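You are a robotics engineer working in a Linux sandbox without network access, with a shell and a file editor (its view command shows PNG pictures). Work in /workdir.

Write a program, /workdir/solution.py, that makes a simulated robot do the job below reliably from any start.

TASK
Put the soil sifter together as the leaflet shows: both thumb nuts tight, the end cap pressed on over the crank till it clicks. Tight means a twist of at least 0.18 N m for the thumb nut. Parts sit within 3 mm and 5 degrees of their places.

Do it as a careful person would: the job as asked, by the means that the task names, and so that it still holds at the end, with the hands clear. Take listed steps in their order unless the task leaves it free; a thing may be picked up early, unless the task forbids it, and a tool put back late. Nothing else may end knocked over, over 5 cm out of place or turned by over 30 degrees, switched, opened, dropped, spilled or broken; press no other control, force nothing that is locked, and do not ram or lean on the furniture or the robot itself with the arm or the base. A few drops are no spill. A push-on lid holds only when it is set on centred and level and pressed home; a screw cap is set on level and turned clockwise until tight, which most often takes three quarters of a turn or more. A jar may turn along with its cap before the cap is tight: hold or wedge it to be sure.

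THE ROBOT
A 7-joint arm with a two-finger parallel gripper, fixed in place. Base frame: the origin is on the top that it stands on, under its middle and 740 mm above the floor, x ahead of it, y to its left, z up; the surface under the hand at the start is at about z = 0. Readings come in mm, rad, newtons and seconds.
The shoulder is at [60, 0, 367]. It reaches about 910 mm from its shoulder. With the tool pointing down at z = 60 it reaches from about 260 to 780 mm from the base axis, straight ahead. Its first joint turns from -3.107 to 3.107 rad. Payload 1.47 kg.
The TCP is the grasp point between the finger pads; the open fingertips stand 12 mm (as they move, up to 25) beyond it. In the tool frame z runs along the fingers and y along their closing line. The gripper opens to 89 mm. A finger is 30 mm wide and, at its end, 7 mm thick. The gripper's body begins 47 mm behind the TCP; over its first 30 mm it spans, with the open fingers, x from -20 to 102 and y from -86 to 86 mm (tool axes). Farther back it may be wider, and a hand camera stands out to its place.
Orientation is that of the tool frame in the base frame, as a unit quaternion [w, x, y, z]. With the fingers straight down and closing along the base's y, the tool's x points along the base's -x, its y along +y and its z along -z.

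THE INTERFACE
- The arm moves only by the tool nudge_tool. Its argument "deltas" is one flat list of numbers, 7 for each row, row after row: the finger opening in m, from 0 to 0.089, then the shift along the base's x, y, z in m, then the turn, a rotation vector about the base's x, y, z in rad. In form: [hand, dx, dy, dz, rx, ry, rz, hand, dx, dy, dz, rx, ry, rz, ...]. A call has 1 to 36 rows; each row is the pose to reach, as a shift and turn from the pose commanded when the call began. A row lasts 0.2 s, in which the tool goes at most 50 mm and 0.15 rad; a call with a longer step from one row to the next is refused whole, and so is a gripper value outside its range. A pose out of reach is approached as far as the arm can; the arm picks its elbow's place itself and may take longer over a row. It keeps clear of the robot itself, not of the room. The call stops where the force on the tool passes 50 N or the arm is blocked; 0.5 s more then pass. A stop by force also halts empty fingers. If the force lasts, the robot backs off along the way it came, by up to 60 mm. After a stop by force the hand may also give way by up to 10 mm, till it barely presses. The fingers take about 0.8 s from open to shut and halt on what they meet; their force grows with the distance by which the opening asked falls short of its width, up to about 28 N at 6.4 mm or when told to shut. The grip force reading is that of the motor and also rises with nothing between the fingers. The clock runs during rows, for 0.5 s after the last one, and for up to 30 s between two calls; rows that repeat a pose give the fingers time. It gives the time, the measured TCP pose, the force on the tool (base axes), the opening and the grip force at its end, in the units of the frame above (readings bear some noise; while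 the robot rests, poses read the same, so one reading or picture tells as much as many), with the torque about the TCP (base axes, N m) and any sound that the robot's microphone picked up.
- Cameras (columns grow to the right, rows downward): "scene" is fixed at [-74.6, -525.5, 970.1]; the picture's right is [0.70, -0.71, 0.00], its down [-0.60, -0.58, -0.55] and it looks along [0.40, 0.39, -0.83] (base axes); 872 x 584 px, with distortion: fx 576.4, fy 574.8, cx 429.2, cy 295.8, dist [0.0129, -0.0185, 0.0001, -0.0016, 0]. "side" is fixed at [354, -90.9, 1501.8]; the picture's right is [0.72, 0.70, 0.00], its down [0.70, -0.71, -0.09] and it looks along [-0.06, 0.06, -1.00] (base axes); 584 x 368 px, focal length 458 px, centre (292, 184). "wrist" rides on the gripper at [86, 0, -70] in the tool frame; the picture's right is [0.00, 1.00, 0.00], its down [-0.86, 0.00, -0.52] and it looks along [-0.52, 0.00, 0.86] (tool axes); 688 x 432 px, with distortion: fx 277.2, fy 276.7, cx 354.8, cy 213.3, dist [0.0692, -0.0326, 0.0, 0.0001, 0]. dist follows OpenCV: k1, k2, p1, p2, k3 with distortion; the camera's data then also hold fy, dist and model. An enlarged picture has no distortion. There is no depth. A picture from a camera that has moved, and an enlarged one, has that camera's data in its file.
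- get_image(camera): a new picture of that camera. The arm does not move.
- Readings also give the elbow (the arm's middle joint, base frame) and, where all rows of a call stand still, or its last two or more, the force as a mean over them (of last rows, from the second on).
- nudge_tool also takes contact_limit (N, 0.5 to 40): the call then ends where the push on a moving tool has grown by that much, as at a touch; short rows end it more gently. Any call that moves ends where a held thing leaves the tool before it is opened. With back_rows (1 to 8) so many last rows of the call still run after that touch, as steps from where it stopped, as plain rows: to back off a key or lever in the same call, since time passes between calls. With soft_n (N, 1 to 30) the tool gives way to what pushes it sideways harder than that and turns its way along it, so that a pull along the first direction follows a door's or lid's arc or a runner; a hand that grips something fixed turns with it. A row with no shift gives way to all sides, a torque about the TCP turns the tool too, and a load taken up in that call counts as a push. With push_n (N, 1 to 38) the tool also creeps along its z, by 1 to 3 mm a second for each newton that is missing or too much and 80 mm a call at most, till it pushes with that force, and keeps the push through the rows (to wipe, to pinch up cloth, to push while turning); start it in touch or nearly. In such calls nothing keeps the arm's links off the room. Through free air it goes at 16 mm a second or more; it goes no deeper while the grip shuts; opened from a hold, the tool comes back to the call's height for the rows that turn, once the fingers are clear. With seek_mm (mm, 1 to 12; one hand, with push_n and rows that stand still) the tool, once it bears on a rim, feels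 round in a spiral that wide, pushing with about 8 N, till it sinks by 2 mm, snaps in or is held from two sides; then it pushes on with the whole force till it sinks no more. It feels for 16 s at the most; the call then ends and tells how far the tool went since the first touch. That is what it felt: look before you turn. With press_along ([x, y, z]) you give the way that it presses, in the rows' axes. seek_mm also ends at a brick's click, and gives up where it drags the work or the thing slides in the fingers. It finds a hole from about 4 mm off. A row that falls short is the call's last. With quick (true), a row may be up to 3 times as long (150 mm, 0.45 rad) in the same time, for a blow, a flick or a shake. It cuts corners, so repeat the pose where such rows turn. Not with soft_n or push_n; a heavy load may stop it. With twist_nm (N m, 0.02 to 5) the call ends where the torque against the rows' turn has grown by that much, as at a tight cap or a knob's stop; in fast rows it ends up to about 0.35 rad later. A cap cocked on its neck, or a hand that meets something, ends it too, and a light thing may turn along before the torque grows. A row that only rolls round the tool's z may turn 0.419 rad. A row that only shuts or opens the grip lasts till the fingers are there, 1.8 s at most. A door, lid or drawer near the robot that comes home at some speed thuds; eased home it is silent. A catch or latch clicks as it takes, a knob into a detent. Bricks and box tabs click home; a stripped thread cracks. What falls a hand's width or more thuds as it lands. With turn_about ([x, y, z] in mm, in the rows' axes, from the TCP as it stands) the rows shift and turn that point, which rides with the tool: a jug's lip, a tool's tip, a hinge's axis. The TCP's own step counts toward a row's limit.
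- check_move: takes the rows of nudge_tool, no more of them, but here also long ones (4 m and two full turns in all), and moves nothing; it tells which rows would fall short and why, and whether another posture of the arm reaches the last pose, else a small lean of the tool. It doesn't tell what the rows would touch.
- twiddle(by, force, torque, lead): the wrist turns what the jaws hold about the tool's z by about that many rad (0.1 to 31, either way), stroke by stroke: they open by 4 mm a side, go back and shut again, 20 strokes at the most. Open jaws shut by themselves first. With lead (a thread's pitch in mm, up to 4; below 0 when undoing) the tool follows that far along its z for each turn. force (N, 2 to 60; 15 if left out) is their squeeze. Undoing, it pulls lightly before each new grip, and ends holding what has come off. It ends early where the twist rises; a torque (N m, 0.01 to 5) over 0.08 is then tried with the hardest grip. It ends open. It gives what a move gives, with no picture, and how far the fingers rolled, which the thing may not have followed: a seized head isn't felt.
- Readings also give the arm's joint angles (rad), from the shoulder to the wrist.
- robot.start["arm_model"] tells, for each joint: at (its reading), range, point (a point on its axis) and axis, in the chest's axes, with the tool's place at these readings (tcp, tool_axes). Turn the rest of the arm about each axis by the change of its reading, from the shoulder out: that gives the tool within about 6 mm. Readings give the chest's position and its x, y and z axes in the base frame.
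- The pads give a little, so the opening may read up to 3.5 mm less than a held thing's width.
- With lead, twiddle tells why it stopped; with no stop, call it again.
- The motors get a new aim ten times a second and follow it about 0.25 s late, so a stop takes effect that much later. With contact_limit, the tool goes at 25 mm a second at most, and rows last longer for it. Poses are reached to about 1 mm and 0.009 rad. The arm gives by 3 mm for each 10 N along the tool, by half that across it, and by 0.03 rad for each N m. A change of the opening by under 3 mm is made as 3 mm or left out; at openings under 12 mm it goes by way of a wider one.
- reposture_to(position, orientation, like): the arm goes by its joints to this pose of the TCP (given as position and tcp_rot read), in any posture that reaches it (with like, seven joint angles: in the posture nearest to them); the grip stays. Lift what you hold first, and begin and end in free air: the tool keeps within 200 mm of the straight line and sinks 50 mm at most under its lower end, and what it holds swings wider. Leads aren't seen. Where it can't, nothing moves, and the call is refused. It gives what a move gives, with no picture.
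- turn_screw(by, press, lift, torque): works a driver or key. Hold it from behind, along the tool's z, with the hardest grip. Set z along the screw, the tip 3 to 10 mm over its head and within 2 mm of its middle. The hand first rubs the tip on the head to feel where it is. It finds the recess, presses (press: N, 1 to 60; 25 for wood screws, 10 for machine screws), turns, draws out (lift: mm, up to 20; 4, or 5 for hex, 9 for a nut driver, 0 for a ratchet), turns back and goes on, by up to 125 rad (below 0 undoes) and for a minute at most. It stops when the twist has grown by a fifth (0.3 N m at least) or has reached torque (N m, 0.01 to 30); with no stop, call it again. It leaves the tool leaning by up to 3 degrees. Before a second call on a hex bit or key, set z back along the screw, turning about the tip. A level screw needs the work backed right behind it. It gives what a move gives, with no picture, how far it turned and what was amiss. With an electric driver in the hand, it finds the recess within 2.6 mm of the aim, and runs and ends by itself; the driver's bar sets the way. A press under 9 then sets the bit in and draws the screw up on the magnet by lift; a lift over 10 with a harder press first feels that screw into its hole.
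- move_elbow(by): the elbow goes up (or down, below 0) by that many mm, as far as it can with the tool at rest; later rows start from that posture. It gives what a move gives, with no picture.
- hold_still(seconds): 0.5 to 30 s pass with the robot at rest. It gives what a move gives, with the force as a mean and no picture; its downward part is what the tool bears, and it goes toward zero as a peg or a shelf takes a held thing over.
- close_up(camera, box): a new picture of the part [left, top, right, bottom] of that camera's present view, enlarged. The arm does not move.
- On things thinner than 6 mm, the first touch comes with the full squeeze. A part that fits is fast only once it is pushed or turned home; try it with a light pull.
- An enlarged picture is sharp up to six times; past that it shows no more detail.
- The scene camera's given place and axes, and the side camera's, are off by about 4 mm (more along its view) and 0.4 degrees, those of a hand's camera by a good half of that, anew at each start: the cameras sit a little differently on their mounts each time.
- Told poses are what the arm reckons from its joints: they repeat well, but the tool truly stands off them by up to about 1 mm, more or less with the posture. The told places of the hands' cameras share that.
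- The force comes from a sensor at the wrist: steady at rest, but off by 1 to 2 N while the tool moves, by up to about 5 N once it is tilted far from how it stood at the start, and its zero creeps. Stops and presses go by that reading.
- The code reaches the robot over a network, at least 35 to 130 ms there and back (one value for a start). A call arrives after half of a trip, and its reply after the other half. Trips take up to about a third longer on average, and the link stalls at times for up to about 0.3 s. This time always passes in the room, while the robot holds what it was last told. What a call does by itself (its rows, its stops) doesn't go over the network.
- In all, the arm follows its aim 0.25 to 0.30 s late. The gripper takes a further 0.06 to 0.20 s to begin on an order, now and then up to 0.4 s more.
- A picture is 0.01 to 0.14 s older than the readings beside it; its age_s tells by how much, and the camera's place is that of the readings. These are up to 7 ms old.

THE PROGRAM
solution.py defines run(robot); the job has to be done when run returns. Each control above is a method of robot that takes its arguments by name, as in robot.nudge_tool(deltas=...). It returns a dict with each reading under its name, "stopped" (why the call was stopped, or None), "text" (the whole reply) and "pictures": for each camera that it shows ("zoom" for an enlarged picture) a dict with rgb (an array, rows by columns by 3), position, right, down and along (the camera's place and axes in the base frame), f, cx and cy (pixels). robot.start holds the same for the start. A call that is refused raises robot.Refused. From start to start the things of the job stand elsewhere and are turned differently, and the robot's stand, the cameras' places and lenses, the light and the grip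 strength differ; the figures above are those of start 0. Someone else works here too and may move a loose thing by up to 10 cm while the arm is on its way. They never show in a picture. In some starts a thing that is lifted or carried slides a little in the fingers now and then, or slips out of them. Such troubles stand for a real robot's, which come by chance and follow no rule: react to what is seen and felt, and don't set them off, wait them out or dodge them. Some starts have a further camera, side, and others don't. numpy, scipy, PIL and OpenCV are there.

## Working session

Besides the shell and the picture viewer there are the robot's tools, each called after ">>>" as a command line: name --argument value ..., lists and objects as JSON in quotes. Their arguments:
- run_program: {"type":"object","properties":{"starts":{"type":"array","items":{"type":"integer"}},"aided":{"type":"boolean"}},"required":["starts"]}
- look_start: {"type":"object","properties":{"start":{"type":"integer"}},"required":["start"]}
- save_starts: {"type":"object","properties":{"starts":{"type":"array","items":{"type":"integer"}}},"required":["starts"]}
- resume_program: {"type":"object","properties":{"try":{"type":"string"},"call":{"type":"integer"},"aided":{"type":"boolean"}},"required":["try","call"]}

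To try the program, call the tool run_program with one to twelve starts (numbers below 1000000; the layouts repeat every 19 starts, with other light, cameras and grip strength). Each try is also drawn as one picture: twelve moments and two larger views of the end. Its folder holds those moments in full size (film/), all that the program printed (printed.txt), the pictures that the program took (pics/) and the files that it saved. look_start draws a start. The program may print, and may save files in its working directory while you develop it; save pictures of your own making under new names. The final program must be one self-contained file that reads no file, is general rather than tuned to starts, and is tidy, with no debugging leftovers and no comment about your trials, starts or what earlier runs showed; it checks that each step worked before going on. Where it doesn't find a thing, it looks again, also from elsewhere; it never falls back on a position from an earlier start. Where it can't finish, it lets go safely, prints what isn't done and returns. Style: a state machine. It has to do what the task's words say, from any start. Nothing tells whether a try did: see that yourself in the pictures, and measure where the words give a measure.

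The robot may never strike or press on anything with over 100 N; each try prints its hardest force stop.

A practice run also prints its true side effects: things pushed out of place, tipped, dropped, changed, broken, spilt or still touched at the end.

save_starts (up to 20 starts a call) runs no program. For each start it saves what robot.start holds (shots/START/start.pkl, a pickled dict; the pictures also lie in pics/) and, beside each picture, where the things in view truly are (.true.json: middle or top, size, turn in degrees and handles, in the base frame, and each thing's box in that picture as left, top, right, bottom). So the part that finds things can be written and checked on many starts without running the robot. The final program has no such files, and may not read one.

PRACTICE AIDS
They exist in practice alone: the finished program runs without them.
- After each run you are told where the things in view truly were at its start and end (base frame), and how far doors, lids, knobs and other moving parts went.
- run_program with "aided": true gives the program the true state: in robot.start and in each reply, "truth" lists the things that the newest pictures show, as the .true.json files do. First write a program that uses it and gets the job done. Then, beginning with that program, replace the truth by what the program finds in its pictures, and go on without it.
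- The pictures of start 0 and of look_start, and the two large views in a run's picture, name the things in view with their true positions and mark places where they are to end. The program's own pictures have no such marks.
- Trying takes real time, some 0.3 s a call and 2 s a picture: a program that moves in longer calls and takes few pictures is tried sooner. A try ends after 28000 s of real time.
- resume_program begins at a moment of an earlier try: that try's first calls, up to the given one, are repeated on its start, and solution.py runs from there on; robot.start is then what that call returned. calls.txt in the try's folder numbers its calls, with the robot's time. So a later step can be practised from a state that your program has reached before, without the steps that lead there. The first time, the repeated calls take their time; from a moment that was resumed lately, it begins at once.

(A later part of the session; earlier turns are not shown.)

```bash
cd /workdir && ls && wc -l src/*.py && cat src/j_job.py
```

```text
dev
pics
runs
shots
solution.py
src
start0
   182 src/a_geom.py
    98 src/b_shape.py
   199 src/c_vision.py
   368 src/d_arm.py
   136 src/e_parts.py
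    66 src/f_eye.py
   126 src/g_find.py
   246 src/h_bench.py
   192 src/i_grip.py
   415 src/j_job.py
  2028 total


# ---------------------------------------------------------------- the job

PECKS = ((0, 0), (1, 0), (-1, 0), (0, 1), (0, -1), (2, 0), (-2, 0), (1, 1), (-1, -1), (1, -1), (-1, 1), (3, 0), (-3, 0))
THREAD_PITCH = 1.25
TIGHT = 0.18
MOST_SETBACKS = 9


class Job:
    """The state machine: each state is a method that does its step, checks it, and gives the next state."""

    def __init__(self, robot):
        self.arm, self.bench = Arm(robot), Bench()
        self.eye = Eye(robot, self.arm)
        self.scout = Scout(self.arm, self.eye, self.bench)
        self.part = self.grasp = None
        self.surveys = self.setbacks = self.pushes = 0
        self.clicked, self.trouble = False, ""

    # ---- helpers

    def planner(self):
        load = None if self.grasp is None else self.grasp.load(self.part.kind)
        return self.bench.planner(round(self.arm.opening), None if load is None else self.part, load)

    def held(self):
        """The pose of the part in the fingers."""
        return self.arm.tool @ inverse(self.grasp.tool)

    def freely(self, what):
        if self.arm.stopped:
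            raise Setback(f"met something while {what}")

    def regard_load(self, view):
        """Measures in a picture how the part lies in the fingers; gives its surface, which hides what is behind it."""
        kind, tool = self.part.kind, view.tool
        expected, hinge = tool @ inverse(self.grasp.tool), tool @ shift(z=fingertip(self.grasp.width) - 8)
        pivot = apply(inverse(expected), hinge[:3, 3])

        def from_guess(place, reaches):
            return fit(kind.shape, place, [view], reaches, (0.5, 1, 1.5, 0.02, 0.05, 0.05), None, 400, pivot, tool[:3, :3])

        def merit(result):
            slid = inverse(hinge) @ result[0] @ inverse(expected) @ hinge
            return result[1] - min(0.2, 0.03 * abs(slid[0, 3]) + 0.006 * abs(slid[2, 3]) + 0.5 * tilt(slid))

        place, score = from_guess(expected, (3, 1.5, 1))
        if score < 0.75 or gap(place, expected)[0] > 1.5:
            slides = [shift(x, 0, z) @ pose(about_y(angle)) for x, z in ((0, 0), (0, 4), (0, 8), (0, -4), (4, 0), (-4, 0)) for angle in (0, 0.17, -0.17)]
            rough = [from_guess(hinge @ slide @ inverse(hinge) @ expected, (4, 2))[0] for slide in slides]
            other = max((from_guess(guess, (2, 1)) for guess in rough), key=merit)
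            if merit(other) > merit((place, score)) + 0.02:
                place, score = other
        if score < 0.4:
            raise Setback(f"the {kind.name} is not to be seen in the fingers")
        self.grasp.tool = inverse(place) @ tool
        return kind.shape.moved(place).bare()

    def shoot_load(self, margin, below=0.0):
        kind = self.part.kind
        return self.eye.shoot(apply(self.held(), kind.middle) - below * Z, kind.radius + margin)

    def aim(self, turned, at_mate):
        """The pose at which the held part comes to rest, on the axis of its mate or at its own seat."""
        part = self.part
        place = shift(0, part.bias, part.rest - part.seat[2, 3]) @ part.seat
        if at_mate and part.mate is not None:
            top = apply(part.mate.sits, (0, 0, part.mate.kind.corners[:, 2].max() - 5))
            twist = wrap(heading(part.mate.sits[:3, 0]) - heading(part.mate.seat[:3, 0]), PI) if part.kind is CRANK else 0
            place = pose(about_z(twist) @ place[:3, :3], (top[0], top[1], part.rest))
        return self.bench.stand @ place @ turned

    def feel_down(self, aim, beyond):
        """Lowers the held part to a pose; where it is caught on a rim, it tries again a little to the sides."""
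        arm = self.arm
        for count, (x, y) in enumerate(PECKS):
            sidestep = self.part.play * (x * arm.tool[:3, 0] + y * arm.tool[:3, 1]) * (1, 1, 0)
            depth = self.held()[2, 3] - aim[2, 3]
            goal = shift(*sidestep) @ shift(z=depth) @ aim @ self.grasp.tool
            for _ in range(2):
                if gap(goal, arm.tool)[0] > 0.15 or gap(goal, arm.tool)[1] > 0.004:
                    arm.go(goal, pace=3, rest=1)
            arm.nudge((0, 0, -depth - beyond), pace=2.5, contact_limit=3.5)
            if self.held()[2, 3] - aim[2, 3] > 2.2 and count % 4 == 0:
                self.regard_load(self.shoot_load(10))
            if self.held()[2, 3] - aim[2, 3] < 2.2:
                return
            arm.nudge((0, 0, 3), pace=3)
        raise Setback(f"the {self.part.kind.name} does not go in")

    def let_go(self, away):
        self.arm.set_grip(self.grasp.width + LET_GO)
        self.grasp = None
        self.arm.nudge(away * 0.3, pace=6)
        self.arm.nudge(away * 0.7)

    def withdraw(self):
        """Takes the hand out of a tight place, upward or along its fingers."""
        arm = self.arm
        if self.grasp is None:
            arm.set_grip(max(arm.grip, arm.opening + LET_GO))
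        planner = self.planner()
        if planner.hand_gap(arm.tool) < 25:
            ways = [LIFT * Z] if self.grasp else [-BACK * arm.tool[:3, 2], LIFT * Z]
            away = max(ways, key=lambda way: min(planner.hand_gap(shift(*share * way) @ arm.tool) for share in (0.3, 0.6, 1)))
            arm.nudge(away, pace=5, contact_limit=12)

    # ---- states

    def survey(self):
        self.surveys += 1
        self.arm.set_grip(FULL_OPENING)
        self.scout.survey()
        return self.take_stock

    def take_stock(self):
        """Looks at every part from near, and chooses the side of the stand that the crank's knob is to be on."""
        bench = self.bench
        for part in sorted((part for part in bench.parts if part.near is not None), key=lambda part: -heading(part.near - SHOULDER)):
            near = part.near
            if not self.scout.inspect(part, near):
                part.somewhere(near, 150)
        grasp, costs = Grasp(pose(about_z(PI) @ DOWN, (0, 0, 27)), 22, 48, True), []
        for _ in range(2):
            bench.stand = bench.stand @ spin(PI)
            costs.append(Holds(bench, bench.part(CRANK)).seating(grasp)[0])
        if costs[0] < costs[1]:
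            bench.stand = bench.stand @ spin(PI)
        return self.choose

    def choose(self):
        self.part = next((part for part in self.bench.parts if not part.done), None)
        if self.part is None:
            self.part = self.bench.part(CAP)
            return self.straighten if self.clicked else self.press
        return self.find if self.part.place is None else self.pick

    def find(self):
        self.arm.set_grip(FULL_OPENING)
        self.scout.search(self.part)
        return self.pick

    def pick(self):
        arm, part, kind = self.arm, self.part, self.part.kind
        for grasp, slide in Holds(self.bench, part).grasps():
            tool = part.place @ grasp.tool
            arm.set_grip(grasp.opening)
            if arm.travel(self.bench.planner(grasp.opening), tool @ shift(z=-BACK), [tool, shift(z=LIFT) @ tool]):
                break
        else:
            part.somewhere(part.near, 15)
            raise Setback(f"found no way to take the {kind.name}")
        expected, near = part.place, part.near
        part.somewhere(near, 100)
        view = self.eye.shoot(near, kind.radius + 15)
        place, score = fit(kind.shape, expected, [view], (5, 2.5, 1.2), (4, 4, 0.4, 0.01, 0.01, 0.1), self.bench.screens(near, part))
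        if score < 0.5:
            raise Setback(f"the {kind.name} is not where it was")
        tool = place @ grasp.tool
        part.failed.append(tool)
        arm.go(tool @ shift(z=8 - BACK))
        arm.go(tool @ shift(z=-6), contact_limit=4)
        self.freely(f"reaching for the {kind.name}")
        arm.go(tool, pace=1.5, contact_limit=3.5)
        if gap(arm.tool, tool)[0] > 3:
            raise Setback(f"met something beside the {kind.name}")
        arm.set_grip(0)
        if not -4.5 < arm.opening - grasp.width < 2:
            raise Setback(f"the fingers missed the {kind.name}")
        grasp.tool, self.grasp = inverse(place) @ arm.tool, grasp
        aside = apply(inverse(self.bench.stand), place[:3, 3]) - part.seat[:3, 3]
        if kind is NUT and grasp.direct and norm(aside[:2]) < 2.5 and aside[2] < 6:
            return self.tighten
        if slide.any():
            arm.nudge(slide, pace=4, contact_limit=10)
        arm.nudge((0, 0, 30), pace=4, contact_limit=9)
        if arm.stopped:
            self.grasp = None
            raise Setback(f"the {kind.name} is caught on something")
        arm.nudge((0, 0, LIFT - 30), pace=12)
        if arm.opening < grasp.width - 5:
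            raise Setback(f"the {kind.name} stayed behind")
        part.failed.pop()
        return self.insert if grasp.direct else self.set_down

    def set_down(self):
        """Puts the held part on a free spot, as nearly upright as the hold allows."""
        arm, part, holds = self.arm, self.part, Holds(self.bench, self.part)
        self.regard_load(self.shoot_load(10))
        for spot, side in itertools.islice(holds.touchdowns(self.grasp, arm.tool), 4):
            tool = holds.touchdown(self.grasp, spot, side)
            if arm.travel(self.planner(), shift(z=LIFT) @ tool, [tool, tool @ shift(z=-BACK)]):
                break
        else:
            raise Setback(f"found no place for the {part.kind.name}")
        self.regard_load(self.shoot_load(10))
        tool = holds.touchdown(self.grasp, spot, side)
        arm.go(shift(z=LIFT - 10) @ tool)
        arm.go(shift(z=7) @ tool, contact_limit=5)
        self.freely(f"lowering the {part.kind.name}")
        arm.go(shift(z=-5) @ tool, pace=1.2, contact_limit=3)
        arm.nudge((0, 0, 0.6))
        part.somewhere(apply(self.held(), part.kind.middle), 15)
        self.let_go(-BACK * arm.tool[:3, 2])
        return self.find

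    def insert(self):
        """Carries the part over its seat, aims it by sight and lowers it by touch."""
        arm, bench, scout, part = self.arm, self.bench, self.scout, self.part
        cost, turned = Holds(bench, part).seating(self.grasp)
        if cost == math.inf:
            return self.set_down

        def over(height):
            return shift(z=height - part.rest) @ self.aim(turned, True) @ self.grasp.tool

        visits = [over(part.rest)] + ([over(part.rest) @ spin(0.9)] if part.kind is NUT else [])
        if not arm.travel(self.planner(), over(part.hover + 35), visits):
            raise Setback(f"found no way to carry the {part.kind.name}")
        hiding = self.regard_load(self.shoot_load(10))
        view = self.eye.shoot(apply(bench.stand, STAND.middle), STAND.radius)
        if not scout.track_stand(view, hiding):
            scout.refind_stand()
            raise Setback("the stand is not where it was")
        if part.mate is not None:
            scout.track_sitting(part.mate, [view], hiding)
        arm.go(over(part.hover), contact_limit=6)
        self.freely(f"lowering the {part.kind.name}")
        view, arm.heard = self.shoot_load(45 if part.kind is CAP else 18, 10), ""
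        hiding = self.regard_load(view)
        scout.track_stand(view, hiding)
        if part.mate is not None:
            scout.track_sitting(part.mate, [view], hiding)
        if part.threaded:
            self.feel_down(shift(z=part.threaded - part.rest) @ self.aim(turned, True), 0)
        self.feel_down(self.aim(turned, not part.threaded), 3)
        self.clicked = part.kind is CAP and arm.clicked()
        return self.tighten if part.kind is NUT else self.release

    def regrip(self, tool):
        """Opens the fingers, rolls the hand to a pose and takes the nut again; gives the torque that is read with no load."""
        arm, width = self.arm, self.grasp.width
        arm.set_grip(width + 12)
        arm.go(tool, whirl=0.4, quick=True)
        zero = arm.torque[2]
        arm.set_grip(0)
        if not -4 < arm.opening - width < 2:
            raise Setback("the nut is not on its stud")
        return zero

    def final_twist(self, zero):
        """Turns the nut on in small steps; true once the twist is well over what counts as tight."""
        twists = []
        for _ in range(14):
            self.arm.nudge(roll=(0, 0, -0.04 if twists and twists[-1] > 0.1 else -0.07), rest=1)
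            twists.append(self.arm.torque[2] - zero)
            if len(twists) > 2 and np.mean(twists[-3:]) > TIGHT + 0.09:
                return True
        return np.mean(twists[-6:]) > TIGHT + 0.02

    def tighten(self):
        """Screws the nut down stroke by stroke, each as wide as there is room for."""
        arm, width = self.arm, self.grasp.width
        planner = self.bench.planner(width + LET_GO, self.part)
        nut = self.held()[:3, 3]
        upright = pose(about_z(heading(arm.tool[:3, 0])) @ DOWN, nut + (3 + fingertip(width)) * Z)
        ends = []
        for sign in (1, -1):
            steps = [upright @ spin(sign * count * PI / 6) for count in range(1, 6 - sum(ends))]
            clear = list(itertools.takewhile(lambda tool: planner.hand_gap(tool) > 1.5 and planner.reaches(arm.q, [tool]), steps))
            ends.append(len(clear))
        ahead, back = np.array(ends) * PI / 6
        stroke, lead, travel = ahead + back, THREAD_PITCH / (2 * PI), max(0.0, (inverse(self.bench.stand) @ self.held())[2, 3] - self.part.seat[2, 3])
        if stroke < 1:
            raise Setback("there is no room to turn the nut")
        arm.nudge((0, 0, -0.4), (0, 0, -ahead), turn_about=(nut - arm.tool[:3, 3]).tolist(), twist_nm=0.2)
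        for turned in np.arange(ahead, 9 * 2 * PI, stroke):
            begin = shift(z=-min(lead * turned, travel)) @ upright @ spin(-back)
            self.regrip(begin)
            arm.nudge((0, 0, -lead * stroke), (0, 0, -stroke), whirl=0.25, quick=True, twist_nm=0.2)
            if arm.stopped and self.final_twist(self.regrip(begin)):
                return self.release
        self.let_go(LIFT * Z)
        self.part.somewhere(nut, 15)
        raise Setback("the nut does not get tight")

    def release(self):
        part = self.part
        part.sits = inverse(self.bench.stand) @ levelled(self.held())
        part.sits[2, 3], part.near = part.seat[2, 3], self.held()[:3, 3]
        self.let_go((part.hover + 45 - part.seat[2, 3]) * Z)
        return self.check

    def seated(self, part, views, free):
        if self.scout.track_sitting(part, views, Shape(), free) < 0.4:
            return False
        lean = 0.12 if part.kind in (CRANK, CAP) else 0
        return norm(part.sits[:3, 3] - part.seat[:3, 3]) < 3 + lean * (part.seat[2, 3] - BEARING) and tilt(part.sits) < 0.09 + lean

    def check(self):
        """Makes sure that the part sits in its place, if need be from other sides."""
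        bench, scout, part = self.bench, self.scout, self.part
        self.arm.set_grip(FULL_OPENING if bench.planner(FULL_OPENING).hand_gap(self.arm.tool) > 10 else self.arm.grip)
        view = self.eye.shoot(apply(bench.stand, STAND.middle + 40 * Z), STAND.radius)
        if not scout.track_stand(view, Shape()):
            scout.refind_stand()
        middle = apply(bench.stand @ part.seat, part.kind.middle)
        if not self.seated(part, [self.eye.shoot(middle, part.kind.radius + 15)], 0.3):
            if not self.seated(part, scout.look(middle, part.kind.radius + 20, 2, part), 3):
                part.somewhere(middle, 15)
                raise Setback(f"the {part.kind.name} does not sit in its place")
        part.done = True
        return self.choose

    def over_cap(self, sides, opening):
        """Brings the fingertips over the cap, with the tool's x at one of some headings; gives the tool pose that touches its top."""
        arm, top = self.arm, apply(self.bench.stand @ self.part.sits, (0, 0, 16))
        arm.set_grip(opening)
        for side in sorted(sides, key=lambda side: abs(wrap(side - heading(arm.tool[:3, 0])))):
            tool = pose(about_z(side) @ DOWN, top + fingertip(opening) * Z)
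            if arm.travel(self.bench.planner(opening), shift(z=35) @ tool, [shift(z=-12) @ tool]):
                return tool
        raise Setback("found no way to the cap")

    def press(self):
        """Pushes the cap down with the shut fingertips, giving way to the sides, until it clicks."""
        arm = self.arm
        tool = self.over_cap(heading(arm.tool[:3, 0]) + AROUND[::6], 0)
        arm.go(shift(z=4) @ tool, contact_limit=4, rest=2)
        zero, way, arm.heard = arm.force, np.zeros(3), ""
        while way[2] > -36 and (arm.force - zero)[2] < 45 and not (arm.clicked() or arm.stopped and way.any()):
            step = 0.15 * (arm.force - zero) * (1, 1, 0) - 1.3 * Z
            arm.nudge(step, rest=2)
            way += step
        self.clicked = arm.clicked()
        arm.nudge(-way if not arm.stopped else 8 * Z, pace=4)
        arm.nudge((0, 0, 60))
        if not self.clicked:
            if self.part.setbacks % 2:
                self.part.somewhere(self.part.near, 15)
            raise Setback("the cap does not click")
        return self.check

    def straighten(self):
        """Where the shaft leans, pushes it upright by the cap; it pivots in the bridge, and shifts the drum in its seat."""
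        arm, bench, drum, cap = self.arm, self.bench, self.bench.part(DRUM), self.part
        view = self.eye.shoot(apply(bench.stand, STAND.middle + 40 * Z), STAND.radius)
        self.scout.track_sitting(drum, [view], Shape())
        low, high = drum.sits[:3, 3], cap.sits[:3, 3]
        wanted = np.array([-low[0], (high[1] - low[1] + 0.4) / 2.25, 0])
        if self.pushes == 3 or (wanted[1] < 0.7 and norm(low[:2]) < 2.2):
            return self.finish
        self.pushes += 1
        way = -bench.stand[:3, :3] @ unit(wanted)
        tool = self.over_cap(heading(way) + np.array([PI / 2, -PI / 2]), 34)
        arm.go(shift(z=-10) @ tool, pace=8, contact_limit=4)
        self.freely("reaching for the cap")
        push = way * (7 + 1.25 * norm(wanted) + 1.6 * (1 + unit(wanted)[1]))
        arm.nudge(push, pace=1, rest=1, contact_limit=6)
        arm.nudge(-0.6 * push, pace=3)
        arm.nudge((0, 0, 70))
        return self.check

    def recover(self):
        """Gets the hand free after a setback, and decides how to go on."""
        arm, part = self.arm, self.part
        self.setbacks += 1
        if part is None:
            return self.survey if self.surveys < 3 else self.give_up
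        part.setbacks += 1
        if self.grasp is not None and (arm.opening < self.grasp.width - 5 or "left the tool" in arm.stopped):
            part.somewhere(apply(self.held(), part.kind.middle) * (1, 1, 0) + 20 * Z, 100)
            self.grasp = None
        if part.setbacks > MOST_SETBACKS or self.setbacks > 3 * MOST_SETBACKS:
            return self.give_up
        self.withdraw()
        if self.grasp is None:
            return self.choose
        return self.insert if self.grasp.direct and part.setbacks % 2 else self.set_down

    def give_up(self):
        """Puts down what is held, and takes the hand away."""
        if self.part is not None:
            self.withdraw()
        if self.grasp is not None:
            try:
                self.set_down()
            except Setback:
                if self.grasp is not None:
                    self.arm.nudge((0, 0, -self.arm.tool[2, 3]), contact_limit=4)
                    self.let_go(LIFT * Z)
        return self.report

    def report(self):
        left = [part.kind.name for part in self.bench.parts if not part.done] or ["the last look" if self.clicked else "the cap's click"]
        print(f"Not done: {', '.join(left)} ({self.trouble}).")
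        return None

    def finish(self):
        self.arm.nudge((0, 0, 40))
        print("The sifter is put together: both nuts are tight and the cap has clicked on.")
        return None


def run(robot):
    job = Job(robot)
    state = job.survey
    while state is not None:
        try:
            state = state()
        except (Setback, robot.Refused, ValueError, IndexError) as setback:
            job.trouble = str(setback)
            state = job.report if state == job.give_up else job.recover
```

```bash
cd /workdir && cat src/d_arm.py && cat dev/spy.py && cat dev/mk.sh
```

```text
# ---------------------------------------------------------------- the robot's own shape

SHOULDER = np.array([60.0, 0.0, 367.0])
UPPER_ARM = np.array([52.5, 0.0, 293.0])
FOREARM = np.array([-77.5, 0.0, 342.5])
WRIST_TO_TCP = np.array([-76.0, 0.0, 246.8])
FLANGE = np.diag([-1.0, -1.0, 1.0])
JOINT_LOW = np.array([-3.054, -2.024, -3.054, -0.052, -3.054, -1.658, -3.054])
JOINT_HIGH = np.array([3.054, 2.059, 3.054, 3.159, 3.054, 3.106, 3.054])
PEDESTAL = [box((-142, 142), (-134, 218), (62, 100)), tube(0, 110, (0, 62)), tube(0, 36, (100, 1300), -106, 171)]
COLUMN = [tube(0, 64, (100, 300), 60), tube(0, 92, (270, 430), 60)]
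TABLE = box((-3000, 3000), (-3000, 3000), (-500, 0))
FULL_OPENING = 89.0
PAD_HALF = 15.5


def fingertip(opening):
    """How far the fingertips stand beyond the TCP."""
    return math.sqrt(55 ** 2 - ((opening - 18) / 2) ** 2) - 30.6


def lattice(xs, ys, zs, radius=0.0):
    return [(x, y, z, radius) for x in xs for y in ys for z in zs]


@functools.lru_cache(64)
def finger_balls(opening):
    tip, balls = fingertip(opening), []
    for side in (-1, 1):
        inner = side * opening / 2
        balls += lattice(np.linspace(-PAD_HALF, PAD_HALF, 8), (inner, inner + 7.5 * side), tip - np.linspace(0, 41, 10))
        balls += lattice((-5, 0, 5), (inner + 10 * side,), tip - np.arange(13, 42, 5), 4.5)
        balls += lattice((-7, 7), (inner + 7 * side,), (tip - 50,), 11)
    return np.array(balls)


@functools.lru_cache(64)
def palm_balls(opening):
    tip, balls = fingertip(opening), []
    knuckle = np.array([66 + 0.36 * (opening - 30), tip - 71 - 0.17 * (opening - 30)])
    for side in (-1, 1):
        for far in (np.array([opening / 2 + 12, tip - 46]), np.array([45, -88])):
            balls += [(0, side * y, z, 10) for y, z in np.linspace(knuckle - (7, 0), far, 4)]
    balls += lattice((-3, 16), np.linspace(-36, 36, 5), (-64,), 17)
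    balls += lattice((3,), (-22, 0, 22), (-88, -112, -136), 38) + lattice((0,), (-10, 0), (-168,), 46)
    balls += lattice((-45,), (-8, 8), (-93, -111), 17)
    balls += [(93, 0, -84, 22), (72, 0, -102, 9), (60, 0, -111, 9), (48, 0, -120, 9)]
    return np.array(balls)


def hand_balls(opening):
    return np.vstack([finger_balls(opening), palm_balls(opening)])


def link_frames(q):
    upper = about_z(q[..., 0]) @ about_y(q[..., 1]) @ about_z(q[..., 2])
    fore = upper @ about_y(q[..., 3])
    wrist = fore @ about_z(q[..., 4]) @ about_y(q[..., 5])
    elbow_at = SHOULDER + upper @ UPPER_ARM
    return upper, fore, wrist, elbow_at, elbow_at + fore @ FOREARM


def tool_pose(q):
    _, _, wrist, _, wrist_at = link_frames(q)
    return pose(wrist @ about_z(q[6]) @ FLANGE, wrist_at + wrist @ WRIST_TO_TCP)


def link_balls(q):
    """Balls round the elbow, the forearm and the wrist, for one posture or many."""
    upper, fore, wrist, elbow_at, wrist_at = link_frames(q)
    spots = [(elbow_at - 110 * upper[..., 2], 75), (elbow_at, 85), (elbow_at + fore @ (-77.5, 0, 90), 60),
             (elbow_at + fore @ (-77.5, 0, 170), 58), (elbow_at + fore @ (-77.5, 0, 255), 62), (wrist_at, 66),
             (wrist_at + wrist @ (-76, 0, 0), 56), (wrist_at + wrist @ (-76, 0, 50), 44)]
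    return np.stack([np.concatenate([at, np.full(at.shape[:-1] + (1,), size)], -1) for at, size in spots], -2)


def postures(tool, margin=0.08):
    """All postures that reach a tool pose, sampled over the last joint."""
    q7 = np.linspace(JOINT_LOW[6], JOINT_HIGH[6], 120)
    wrist = tool[:3, :3] @ FLANGE @ about_z(-q7)
    span = tool[:3, 3] - wrist @ WRIST_TO_TCP - SHOULDER
    bend = ((span ** 2).sum(1) - UPPER_ARM @ UPPER_ARM - FOREARM @ FOREARM) / (2 * norm(UPPER_ARM) * norm(FOREARM))
    q4 = np.arccos(np.clip(bend, -1, 1)) + angle_between(UPPER_ARM, FOREARM)
    in_fore = about_y(-q4) @ UPPER_ARM + FOREARM
    in_wrist = np.einsum("nji,nj->ni", wrist, span)
    sine = -in_wrist[:, 1] / in_fore[:, 0]
    real = (np.abs(bend) < 0.985) & (np.abs(sine) < 1)
    q7, q4, wrist, in_fore, in_wrist, sine = (a[real] for a in (q7, q4, wrist, in_fore, in_wrist, sine))
    found = []
    for q5 in (np.arcsin(sine), wrap(PI - np.arcsin(sine))):
        q6 = wrap(np.arctan2(in_fore[:, 0] * np.cos(q5), in_fore[:, 2]) - np.arctan2(in_wrist[:, 0], in_wrist[:, 2]))
        upper = wrist @ about_y(-q6) @ about_z(-q5) @ about_y(-q4)
        for sign in (1, -1):
            q1 = np.arctan2(sign * upper[:, 1, 2], sign * upper[:, 0, 2])
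            q3 = np.arctan2(sign * upper[:, 2, 1], -sign * upper[:, 2, 0])
            found.append(np.stack([q1, sign * np.arccos(np.clip(upper[:, 2, 2], -1, 1)), q3, q4, q5, q6, q7], 1))
    found = np.concatenate(found)
    return found[joint_room(found) > margin]


def joint_room(q):
    return np.minimum(q - JOINT_LOW, JOINT_HIGH - q).min(-1)


def awkwardness(q):
    """Low for an elbow that stands high, with untwisted links and joints far from their ends."""
    room = np.minimum(q - JOINT_LOW, JOINT_HIGH - q)
    ends = (np.maximum(0, np.array([0.5, 0.5, 0.5, 0.25, 0.5, 0.4, 0.8]) - room) ** 2).sum(-1)
    twist = q[..., 2] ** 2 + q[..., 4] ** 2 + 16 * np.minimum(0, q[..., 1] + 0.6) ** 2
    return (660 - link_frames(q)[3][..., 2]) / 120 + 0.25 * twist + 10 * ends


def follow(q, goal):
    """The postures along a straight tool path from q, or None where a joint would meet its end."""
    begin, q, trail = tool_pose(q), np.array(q, float), []
    distance, angle = gap(begin, goal)
    for share in np.linspace(0, 1, 2 + int(max(distance / 30, angle / 0.2)))[1:]:
        aim = blend(begin, goal, share)
        for _ in range(10):
            upper, fore, wrist, elbow_at, wrist_at = link_frames(q)
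            tcp = wrist_at + wrist @ WRIST_TO_TCP
            error = np.r_[(aim[:3, 3] - tcp) / 300, turn_vector(aim[:3, :3] @ (wrist @ about_z(q[6]) @ FLANGE).T)]
            if norm(error) < 2e-3:
                break
            axes = np.array([Z, about_z(q[0])[:, 1], upper[:, 2], upper[:, 1], fore[:, 2], wrist[:, 1], wrist[:, 2]])
            levers = tcp - np.array([SHOULDER, SHOULDER, SHOULDER, elbow_at, wrist_at, wrist_at, tcp])
            jacobian = np.vstack([np.cross(axes, levers).T / 300, axes.T])
            step = jacobian.T @ np.linalg.solve(jacobian @ jacobian.T + 1e-4 * np.eye(6), error)
            q = q + step * min(1.0, 0.3 / np.abs(step).max())
        if norm(error) > 1e-2 or joint_room(q) < 0.03:
            return None
        trail.append(q)
    return np.array(trail)


def course(begin, goal, rise, bulge, laps):
    """Tool poses that lead up from begin, round the robot's column and down to goal."""
    def polar(tool):
        outward = tool[:3, 3] - SHOULDER
        return heading(outward), norm(outward[:2]), pose(about_z(-heading(outward)) @ tool[:3, :3])

    (from_angle, from_radius, from_rot), (to_angle, to_radius, to_rot) = polar(begin), polar(goal)
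    heights = [begin[2, 3], goal[2, 3]] if rise is None else [max(begin[2, 3], goal[2, 3]) + rise] * 2
    swell = bulge * (330 - (from_radius + to_radius) / 2)
    twist = norm(turn_vector(to_rot[:3, :3] @ from_rot[:3, :3].T) + 2 * PI * laps * Z)
    length = abs(to_angle - from_angle) * 400 + abs(to_radius - from_radius) + 2 * abs(swell) + np.ptp(heights)
    over = []
    for share in np.linspace(0, 1, 5 + int(max(length / 45, twist / 0.25))):
        angle = from_angle + share * (to_angle - from_angle)
        radius = from_radius + share * (to_radius - from_radius) + swell * math.sin(PI * share)
        at = SHOULDER * (1, 1, 0) + radius * direction(angle) + np.interp(share, (0, 1), heights) * Z
        over.append(pose(about_z(angle + 2 * PI * laps * share) @ blend(from_rot, to_rot, share)[:3, :3], at))

    def straight(a, b):
        return [blend(a, b, share) for share in np.linspace(0, 1, 2 + int(gap(a, b)[0] / 35))[1:]]

    return straight(begin, over[0]) + over[1:] + straight(over[-1], goal)


class Planner:
    """Finds postures and joint paths that keep the arm, the hand and its load off given solids."""

    def __init__(self, solids, opening=FULL_OPENING, load=None):
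        self.solids, self.loaded = solids + PEDESTAL + COLUMN, load is not None
        self.balls = np.vstack([hand_balls(opening), load]) if self.loaded else hand_balls(opening)

    def hand_gap(self, tool):
        return float(clearance(carry(tool, self.balls), self.solids))

    def link_gap(self, q):
        return clearance(link_balls(q), self.solids)

    def choices(self, tool):
        """The clear postures at a tool pose, and what each costs."""
        found = postures(tool)
        if not len(found):
            return found, np.zeros(0)
        room = self.link_gap(found)
        cost = awkwardness(found) + np.maximum(0, 40 - room) / 25
        good = (room > 6) & (cost < 12)
        return found[good], cost[good]

    def best(self, found, cost, visits):
        """The cheapest of some postures from which straight moves lead through the poses in visits."""
        tried = []
        for index in np.argsort(cost):
            if len(tried) > 5 or not np.isfinite(cost[index]):
                break
            if all(np.abs(found[index] - other).max() > 0.3 for other in tried):
                if self.reaches(found[index], visits):
                    return index
                tried.append(found[index])
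        return None

    def reaches(self, q, visits):
        for tool in visits:
            trail = follow(q, tool)
            if trail is None or self.link_gap(trail).min() < 2:
                return False
            q = trail[-1]
        return True

    def effort(self, tool, visits=()):
        """How awkward the best posture at a tool pose is; infinite where there is none."""
        found, cost = self.choices(tool)
        index = self.best(found, cost, visits)
        return math.inf if index is None else float(cost[index])

    def clear(self, tools, ends):
        """Whether the hand keeps its distance; near a tight end of the way it may be as tight."""
        for tool in sorted(tools, key=lambda tool: tool[2, 3]):
            need = min([20.0] + [room - 1.5 + 0.1 * gap(tool, end)[0] for end, room in ends])
            if self.hand_gap(tool) < need:
                return False
        return True

    def thread(self, q, tools, visits, ends):
        """The cheapest chain of postures through tool poses, and its cost; the wrist may flip over on the way."""
        layers, links, total = [q[None]], [], np.zeros(1)
        for tool in tools:
            found, cost = self.choices(tool)
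            steps = np.abs(found[:, None] - layers[-1])
            flip = (found[:, 5, None] * layers[-1][:, 5] < 0) & (steps[..., :4].max(-1) < 0.9) & (self.hand_gap(tool) > 45)
            toll = np.where(steps.max(-1) < 0.7, 0, np.where(flip, 1 + 2 * steps[..., 5], np.inf))
            ahead = total + toll + np.sqrt((steps ** 2).sum(-1))
            live = np.isfinite(ahead).any(1)
            if not live.any():
                return None, math.inf
            links.append(ahead[live].argmin(1))
            layers.append(found[live])
            total = ahead[live].min(1) + 0.04 * cost[live]
        weight = 1.5 if self.loaded else 5.0
        total = total + weight * (cost[live] - cost.min())
        index = self.best(layers[-1], total, visits)
        if index is None:
            return None, math.inf
        chain, price = [layers[-1][index]], total[index]
        for layer, link in zip(layers[-2::-1], links[::-1]):
            index = link[index]
            pieces = np.linspace(chain[-1], layer[index], 2 + int(np.abs(layer[index] - chain[-1]).max() / 0.7))
            if len(pieces) > 2 and not all(self.direct(a, b, ends) for a, b in zip(pieces, pieces[1:])):
                return None, math.inf
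            chain += list(pieces[1:])
        return chain[::-1], price

    def direct(self, a, b, ends):
        """Whether one move of the joints from a to b is clear and keeps near the straight line."""
        line = np.linspace(a, b, 3 + int(np.abs(b - a).max() / 0.07))
        tools = [tool_pose(q) for q in line]
        at = np.array([tool[:3, 3] for tool in tools])
        lean = np.array([math.acos(np.clip(-tool[2, 2], -1, 1)) for tool in tools])
        if (np.linalg.norm(at - np.linspace(at[0], at[-1], len(at)), axis=1).max() > 130
                or at[:, 2].min() < at[[0, -1], 2].min() - 30
                or lean.max() > lean[[0, -1]].max() + (0.2 if self.loaded else 0.6)):
            return False
        room = self.link_gap(line)
        return room.min() >= min(10.0, room[[0, -1]].min() - 2) and self.clear(tools[1:-1], ends)

    def shortened(self, chain, ends):
        way, index = [], 0
        while index < len(chain) - 1:
            ahead = len(chain) - 1
            while ahead > index + 1 and not self.direct(chain[index], chain[ahead], ends):
                ahead -= 1 + (ahead - index) // 6
            way.append(chain[ahead])
            index = ahead
        return way

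    def ways(self, q, goal, visits):
        """Yields clear ways to a tool pose, as lists of postures, the easiest first."""
        begin = tool_pose(q)
        ends = [(tool, self.hand_gap(tool)) for tool in (begin, goal)]
        found = []
        for toll, (rise, bulge) in enumerate(itertools.product((None, 0, 40, 90, 160, 250), (0, 1, 1.6))):
            for laps in (0, -1, 1):
                tools = course(begin, goal, rise, bulge, laps)
                if all(price > 0.25 * (len(tools) + toll) + 2 for price, _ in found) and self.clear(tools[:-1], ends):
                    chain, price = self.thread(q, tools, visits, ends)
                    if chain is not None:
                        found.append((price + 0.25 * toll, chain))
            found.sort(key=lambda way: way[0])
            while found and (found[0][0] < 7 + toll or toll == 17):
                yield self.shortened(found.pop(0)[1], ends)


class Arm:
    """The robot's controls, in poses rather than rows."""

    def __init__(self, robot):
        self.robot = robot
        self.grip = min(FULL_OPENING, robot.start["opening"])
        self.offset, self.heard = np.zeros(3), ""
        self.note(robot.start)

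    def note(self, reading):
        self.tool, self.q = shift(*self.offset) @ reading_pose(reading), np.array(reading["joint angles"])
        self.opening, self.torque = reading["opening"], np.array(reading["wrist_torque"])
        self.force = np.array(reading.get("mean force", reading["ft_force"]))
        self.stopped, self.heard = reading["stopped"] or "", self.heard + str(reading.get("heard", ""))
        self.fell_short = "out of reach" in reading["text"]
        if "left the tool" in self.stopped:
            raise Setback("the part slipped from the fingers")

    def clicked(self):
        return "snap" in self.heard or "click" in self.heard

    def agree(self, tool):
        """Takes over the place of the tool that a picture tells, which differs a little from the reading."""
        self.offset = self.offset + tool[:3, 3] - self.tool[:3, 3]
        self.tool = pose(self.tool[:3, :3], tool[:3, 3])

    def rest(self, seconds=0.5):
        self.note(self.robot.hold_still(seconds=seconds))

    def rows(self, steps, **options):
        """Runs rows given as (shift, turn) from the commanded pose."""
        deltas = [float(v) for move, roll in steps for v in (self.grip / 1000, *np.asarray(move) / 1000, *roll)]
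        self.note(self.robot.nudge_tool(deltas=deltas, **options))

    def nudge(self, move=(0, 0, 0), roll=(0, 0, 0), pace=20.0, rest=0, whirl=0.12, **options):
        """Shifts and turns the tool from its commanded pose, by pace mm and whirl rad a row at the most."""
        move, roll = np.asarray(move, float), np.asarray(roll, float)
        count = max(1, math.ceil(norm(move) / pace), math.ceil(norm(roll) / whirl))
        while True:
            now = min(count, 36 - rest)
            shares = [min(i, now) / count for i in range(1, now + rest + 1)]
            self.rows([(move * s, roll * s) for s in shares], **options)
            if now == count or self.stopped or self.fell_short:
                return
            move, roll, count = move * (1 - now / count), roll * (1 - now / count), count - now

    def go(self, goal, **options):
        """A straight move to a pose."""
        self.nudge(goal[:3, 3] - self.tool[:3, 3], turn_vector(goal[:3, :3] @ self.tool[:3, :3].T), **options)

    def set_grip(self, opening):
        self.grip = float(np.clip(opening, 0, FULL_OPENING))
        self.nudge()

    def reposture(self, q, halvings=3):
        """Moves the joints to a posture, in shorter steps if the robot refuses a long one."""
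        tool = tool_pose(q)
        x, y, z, w = Rotation.from_matrix(tool[:3, :3]).as_quat().tolist()
        try:
            self.note(self.robot.reposture_to(position=tool[:3, 3].tolist(), orientation=[w, x, y, z], like=q.tolist()))
        except self.robot.Refused:
            if not halvings:
                raise
            self.reposture((self.q + q) / 2, halvings - 1)
            self.reposture(q, halvings - 1)
        if self.stopped:
            raise Setback("the arm was stopped on its way: " + self.stopped)

    def travel(self, planner, goal, visits=()):
        """Goes through free air to a tool pose from which those in visits are in reach; false if there is no way."""
        for attempt in range(4):
            way = next(itertools.islice(planner.ways(self.q, goal, visits), attempt, None), None)
            if way is None:
                break
            try:
                for q in way:
                    self.reposture(q)
                return True
            except self.robot.Refused:
                continue
        return False


# ======== development only
def _install():
    import pickle, time, traceback, sys
    np.set_printoptions(precision=2, suppress=True, linewidth=200)
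    G = globals(); T0 = time.time()
    NAMES = {'sifter stand': STAND, 'sifter drum': DRUM, 'blue mesh': MESH, 'red paddle': PADDLE, 'green bridge': BRIDGE, 'crank': CRANK, 'thumb nut': NUT, 'yellow end cap': CAP}
    MIDS = {STAND: (0, 0, 68), DRUM: (0, 0, 26), MESH: (0, 0, 10), PADDLE: (0, 0, 43), BRIDGE: (0, 0, 5), CRANK: (28, 0, 24), NUT: (0, 0, 8), CAP: (0, 0, 8)}
    S = dict(t=0, truth=[], n=0, depth=0, pics=0, job=None, calls=0)
    out = open('log.txt', 'w')
    def say(*a):
        print(f"[{S['t']:6.1f} #{S['calls']}]", *a, file=out, flush=True)
    G['say'] = say
    class Spy:
        def __init__(s, r): s.r = r; s.start = r.start; s.Refused = r.Refused
        def __getattr__(s, k):
            def f(**a):
                if S['t'] > SIM_CAP or time.time() - T0 > REAL_CAP: raise RuntimeError('dev cap')
                try: r = getattr(s.r, k)(**a)
                except s.Refused as e:
                    say('   REFUSED', k, str(e)[:200]); raise
                S['t'] = r.get('t', S['t']); S['calls'] += 1
                if k == 'close_up': S['truth'] = r.get('truth', []); S['pics'] += 1
                if k == 'nudge_tool' and (r['stopped'] or r.get('heard') or S.get('verbose')):
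                    say('     nudge', np.array(a['deltas'][-6:-3]) * 1000, np.array(a['deltas'][-3:]), 'pos', r['position'], 'F', r['ft_force'], 'Tz', r['wrist_torque'][2], 'open', r['opening'], (r['stopped'] or '')[:40], r.get('heard', ''))
                elif r.get('stopped') or r.get('heard'): say('     ', k, r['position'], r['stopped'], r.get('heard', ''))
                if k == 'nudge_tool' and 'out of reach' in r['text']: say('     SHORT', r['text'][:200])
                return r
            return f
    def kind_of(shape):
        return next((k for k in MIDS if k.shape is shape), None)
    def versus(kind, P):
        c = apply(P, MIDS[kind]); ts = [t for t in S['truth'] if NAMES.get(t['name']) is kind]
        txt = f"at {c.round(1)} yaw {math.degrees(heading(P[:3,0])):.1f} tilt {math.degrees(tilt(P)):.1f}"
        if ts:
            t = min(ts, key=lambda t: norm(c - t['centre'])); txt += f" | err {(c - t['centre']).round(1)} true yaw {t['yaw']} tilt {t['tilt']}"
        return txt
    def draw(tag, views, shapes, others=None):
        for v in views:
            im = v.rgb[:, :, ::-1].copy()
            for sh in shapes:
                for u, w in v.project(v.outline(sh, others or Shape(), 500)[0]): cv2.circle(im, (int(u * 16), int(w * 16)), 12, (255, 0, 255), -1, cv2.LINE_AA, 4)
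            S['n'] += 1; cv2.putText(im, f"{S['n']} {tag}", (4, 16), 0, 0.55, (0, 255, 255), 1, cv2.LINE_AA)
            cv2.imwrite(f"v{S['n']:03d}.jpg", im, [1, 85])
        return S['n']
    def wrap_fn(owner, name, after):
        f = G[name] if owner is None else getattr(owner, name)
        def g(*a, **k):
            t0 = time.process_time(); S['depth'] += 1
            try: r = f(*a, **k)
            finally: S['depth'] -= 1
            after(r, time.process_time() - t0, *a, **k); return r
        G.__setitem__(name, g) if owner is None else setattr(owner, name, g)
    def a_locate(r, dt, kind, views, tries, others=None):
        n = draw(f'{kind.name} {r[1]:.2f}', views if len(views) < 4 else [], [kind.shape.moved(r[0])], others)
        say(f'  locate {kind.name} v{n} score {r[1]:.2f} {dt:.1f}s', versus(kind, r[0]))
    def a_fit(r, dt, shape, place, views, *a, **k):
        S['last'] = r; S.setdefault('fits', []).append(r)
        kind = kind_of(shape)
        if S['depth'] == 0 and kind is not None:
            n = draw(f'{kind.name} {r[1]:.2f}', views, [shape.moved(r[0])], a[2] if len(a) > 2 else None)
            say(f'  fit {kind.name} v{n} score {r[1]:.2f} moved {(r[0][:3,3]-place[:3,3]).round(1)}', versus(kind, r[0]))
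    wrap_fn(None, 'fit', a_fit); wrap_fn(None, 'locate', a_locate)
    wrap_fn(None, 'guesses', lambda r, dt, kind, views, cast, middle, half, *a: say(f'  guess {kind.name} half {half:.0f} contrast {r[0][0]:.2f} at {apply(r[0][1], kind.middle).round(0)} {dt:.1f}s'))
    f0 = Job.regard_load
    def regard(self, view):
        before = self.grasp.tool.copy(); S['depth'] += 1; S['fits'] = []
        try: return f0(self, view)
        finally:
            S['depth'] -= 1; P = view.tool @ inverse(self.grasp.tool); d = inverse(self.grasp.tool) @ before
            sc = max(r[1] for r in S['fits']); n = draw(f'held {sc:.2f}', [view], [self.part.kind.shape.moved(P)])
            say(f"  held v{n} score {S['fits'][0][1]:.2f}/{sc:.2f} slid {apply(d, (0,0,16)).round(1) - (0,0,16)} {np.degrees(turn_vector(d[:3,:3])).round(1)}", versus(self.part.kind, P))
    Job.regard_load = regard
    f5 = Scout.track_sitting
    def sitting(self, part, views, hiding, free=0.3):
        S['depth'] += 1; before = part.sits
        try: sc = f5(self, part, views, hiding, free)
        finally: S['depth'] -= 1
        P = self.bench.stand @ part.sits; n = draw(f'{part.kind.name} {sc:.2f}', views, [part.kind.shape.moved(P)], self.bench.screens(P[:3, 3], part) + hiding)
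        say(f'  fit {part.kind.name} v{n} score {sc:.2f} moved {(part.sits[:3,3]-before[:3,3]).round(1)}', versus(part.kind, P)); return sc
    Scout.track_sitting = sitting
    f1 = Job.final_twist
    def twist(self, zero):
        S['verbose'] = True; say('  final twist, zero', zero); r = f1(self, zero); S['verbose'] = False; say('  ->', r); return r
    Job.final_twist = twist
    if SKIP_NUTS:
        def quick_nut(self):
            self.part.seat = shift(z=7) @ self.part.seat; return self.release
        Job.tighten = quick_nut
    f2 = Job.feel_down
    def feel(self, aim, beyond):
        try: return f2(self, aim, beyond)
        finally: say('  felt down: off', (self.held()[:3, 3] - aim[:3, 3]).round(1))
    Job.feel_down = feel
    f3 = Holds.grasps
    def grasps(self):
        t0 = time.process_time()
        for g, slide in f3(self):
            T = self.part.place @ g.tool
            say(f'  grasp direct {g.direct} w {g.width} open {g.opening} lean {math.degrees(angle_between(T[:3,2],-Z)):.0f} cam {T[:3,0].round(2)} at {T[:3,3].round(0)} slide {slide} {time.process_time()-t0:.1f}s')
            yield g, slide
    Holds.grasps = grasps
    f4 = Arm.travel
    def travel(self, planner, goal, visits=()):
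        t0 = time.process_time(); r = f4(self, planner, goal, visits)
        if not r or time.process_time() - t0 > 3: say(f'  travel {r} to {goal[:3,3].round(0)} {time.process_time()-t0:.1f}s')
        return r
    Arm.travel = travel
    for name in 'survey take_stock find pick set_down insert tighten press release check recover give_up finish straighten'.split():
        if hasattr(Job, name):
            def mk(f, name):
                def g(self):
                    say(name.upper(), self.part.kind.name if self.part else '', 'q', self.arm.q.round(1), f'real {time.time()-T0:.0f}'); S['job'] = self; S['verbose'] = name in ('press',)
                    try: r = f(self)
                    except (ValueError, IndexError):
                        traceback.print_exc(file=out); print('EXC', traceback.format_exc()[-300:]); raise
                    except Setback as e:
                        say('SETBACK', e); print(f"{S['t']:.0f} setback:", e); raise
                    if name in ('straighten', 'check') and self.part.kind in (CAP, CRANK):
                        if name == 'check': self.eye.shoot(apply(self.bench.stand, STAND.middle + 40 * Z), STAND.radius)
                        say('  TRUTH', [(t['name'].split()[-1], t['centre'], t['tilt']) for t in S['truth'] if NAMES.get(t['name']) in (STAND, DRUM, PADDLE, CRANK, CAP, BRIDGE)], 'drum', self.bench.parts[0].sits[:2, 3].round(1))
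                    if name == 'check': say('  sits', (self.part.sits[:3, 3] - self.part.seat[:3, 3]).round(1), f'tilt {math.degrees(tilt(self.part.sits)):.1f}')
                    return r
                return g
            setattr(Job, name, mk(getattr(Job, name), name))
    run0 = run
    def run1(robot):
        try: run0(Spy(robot))
        except Exception:
            traceback.print_exc(file=out); out.flush(); print(traceback.format_exc()[-600:])
    G['run'] = run1
_install()
#!/bin/bash
# mk.sh final | mk.sh dev SKIP_NUTS SIM_CAP REAL_CAP
cd /workdir
if [ "$1" = final ]; then cat src/*.py > solution.py; else (cat src/*.py; echo "SKIP_NUTS, SIM_CAP, REAL_CAP = $2, $3, $4"; cat dev/spy.py) > solution.py; fi
python -c "exec(open('solution.py').read().replace(\"open('log.txt', 'w')\",\"open('/tmp/log.txt','w')\"))"; wc -l solution.py
```

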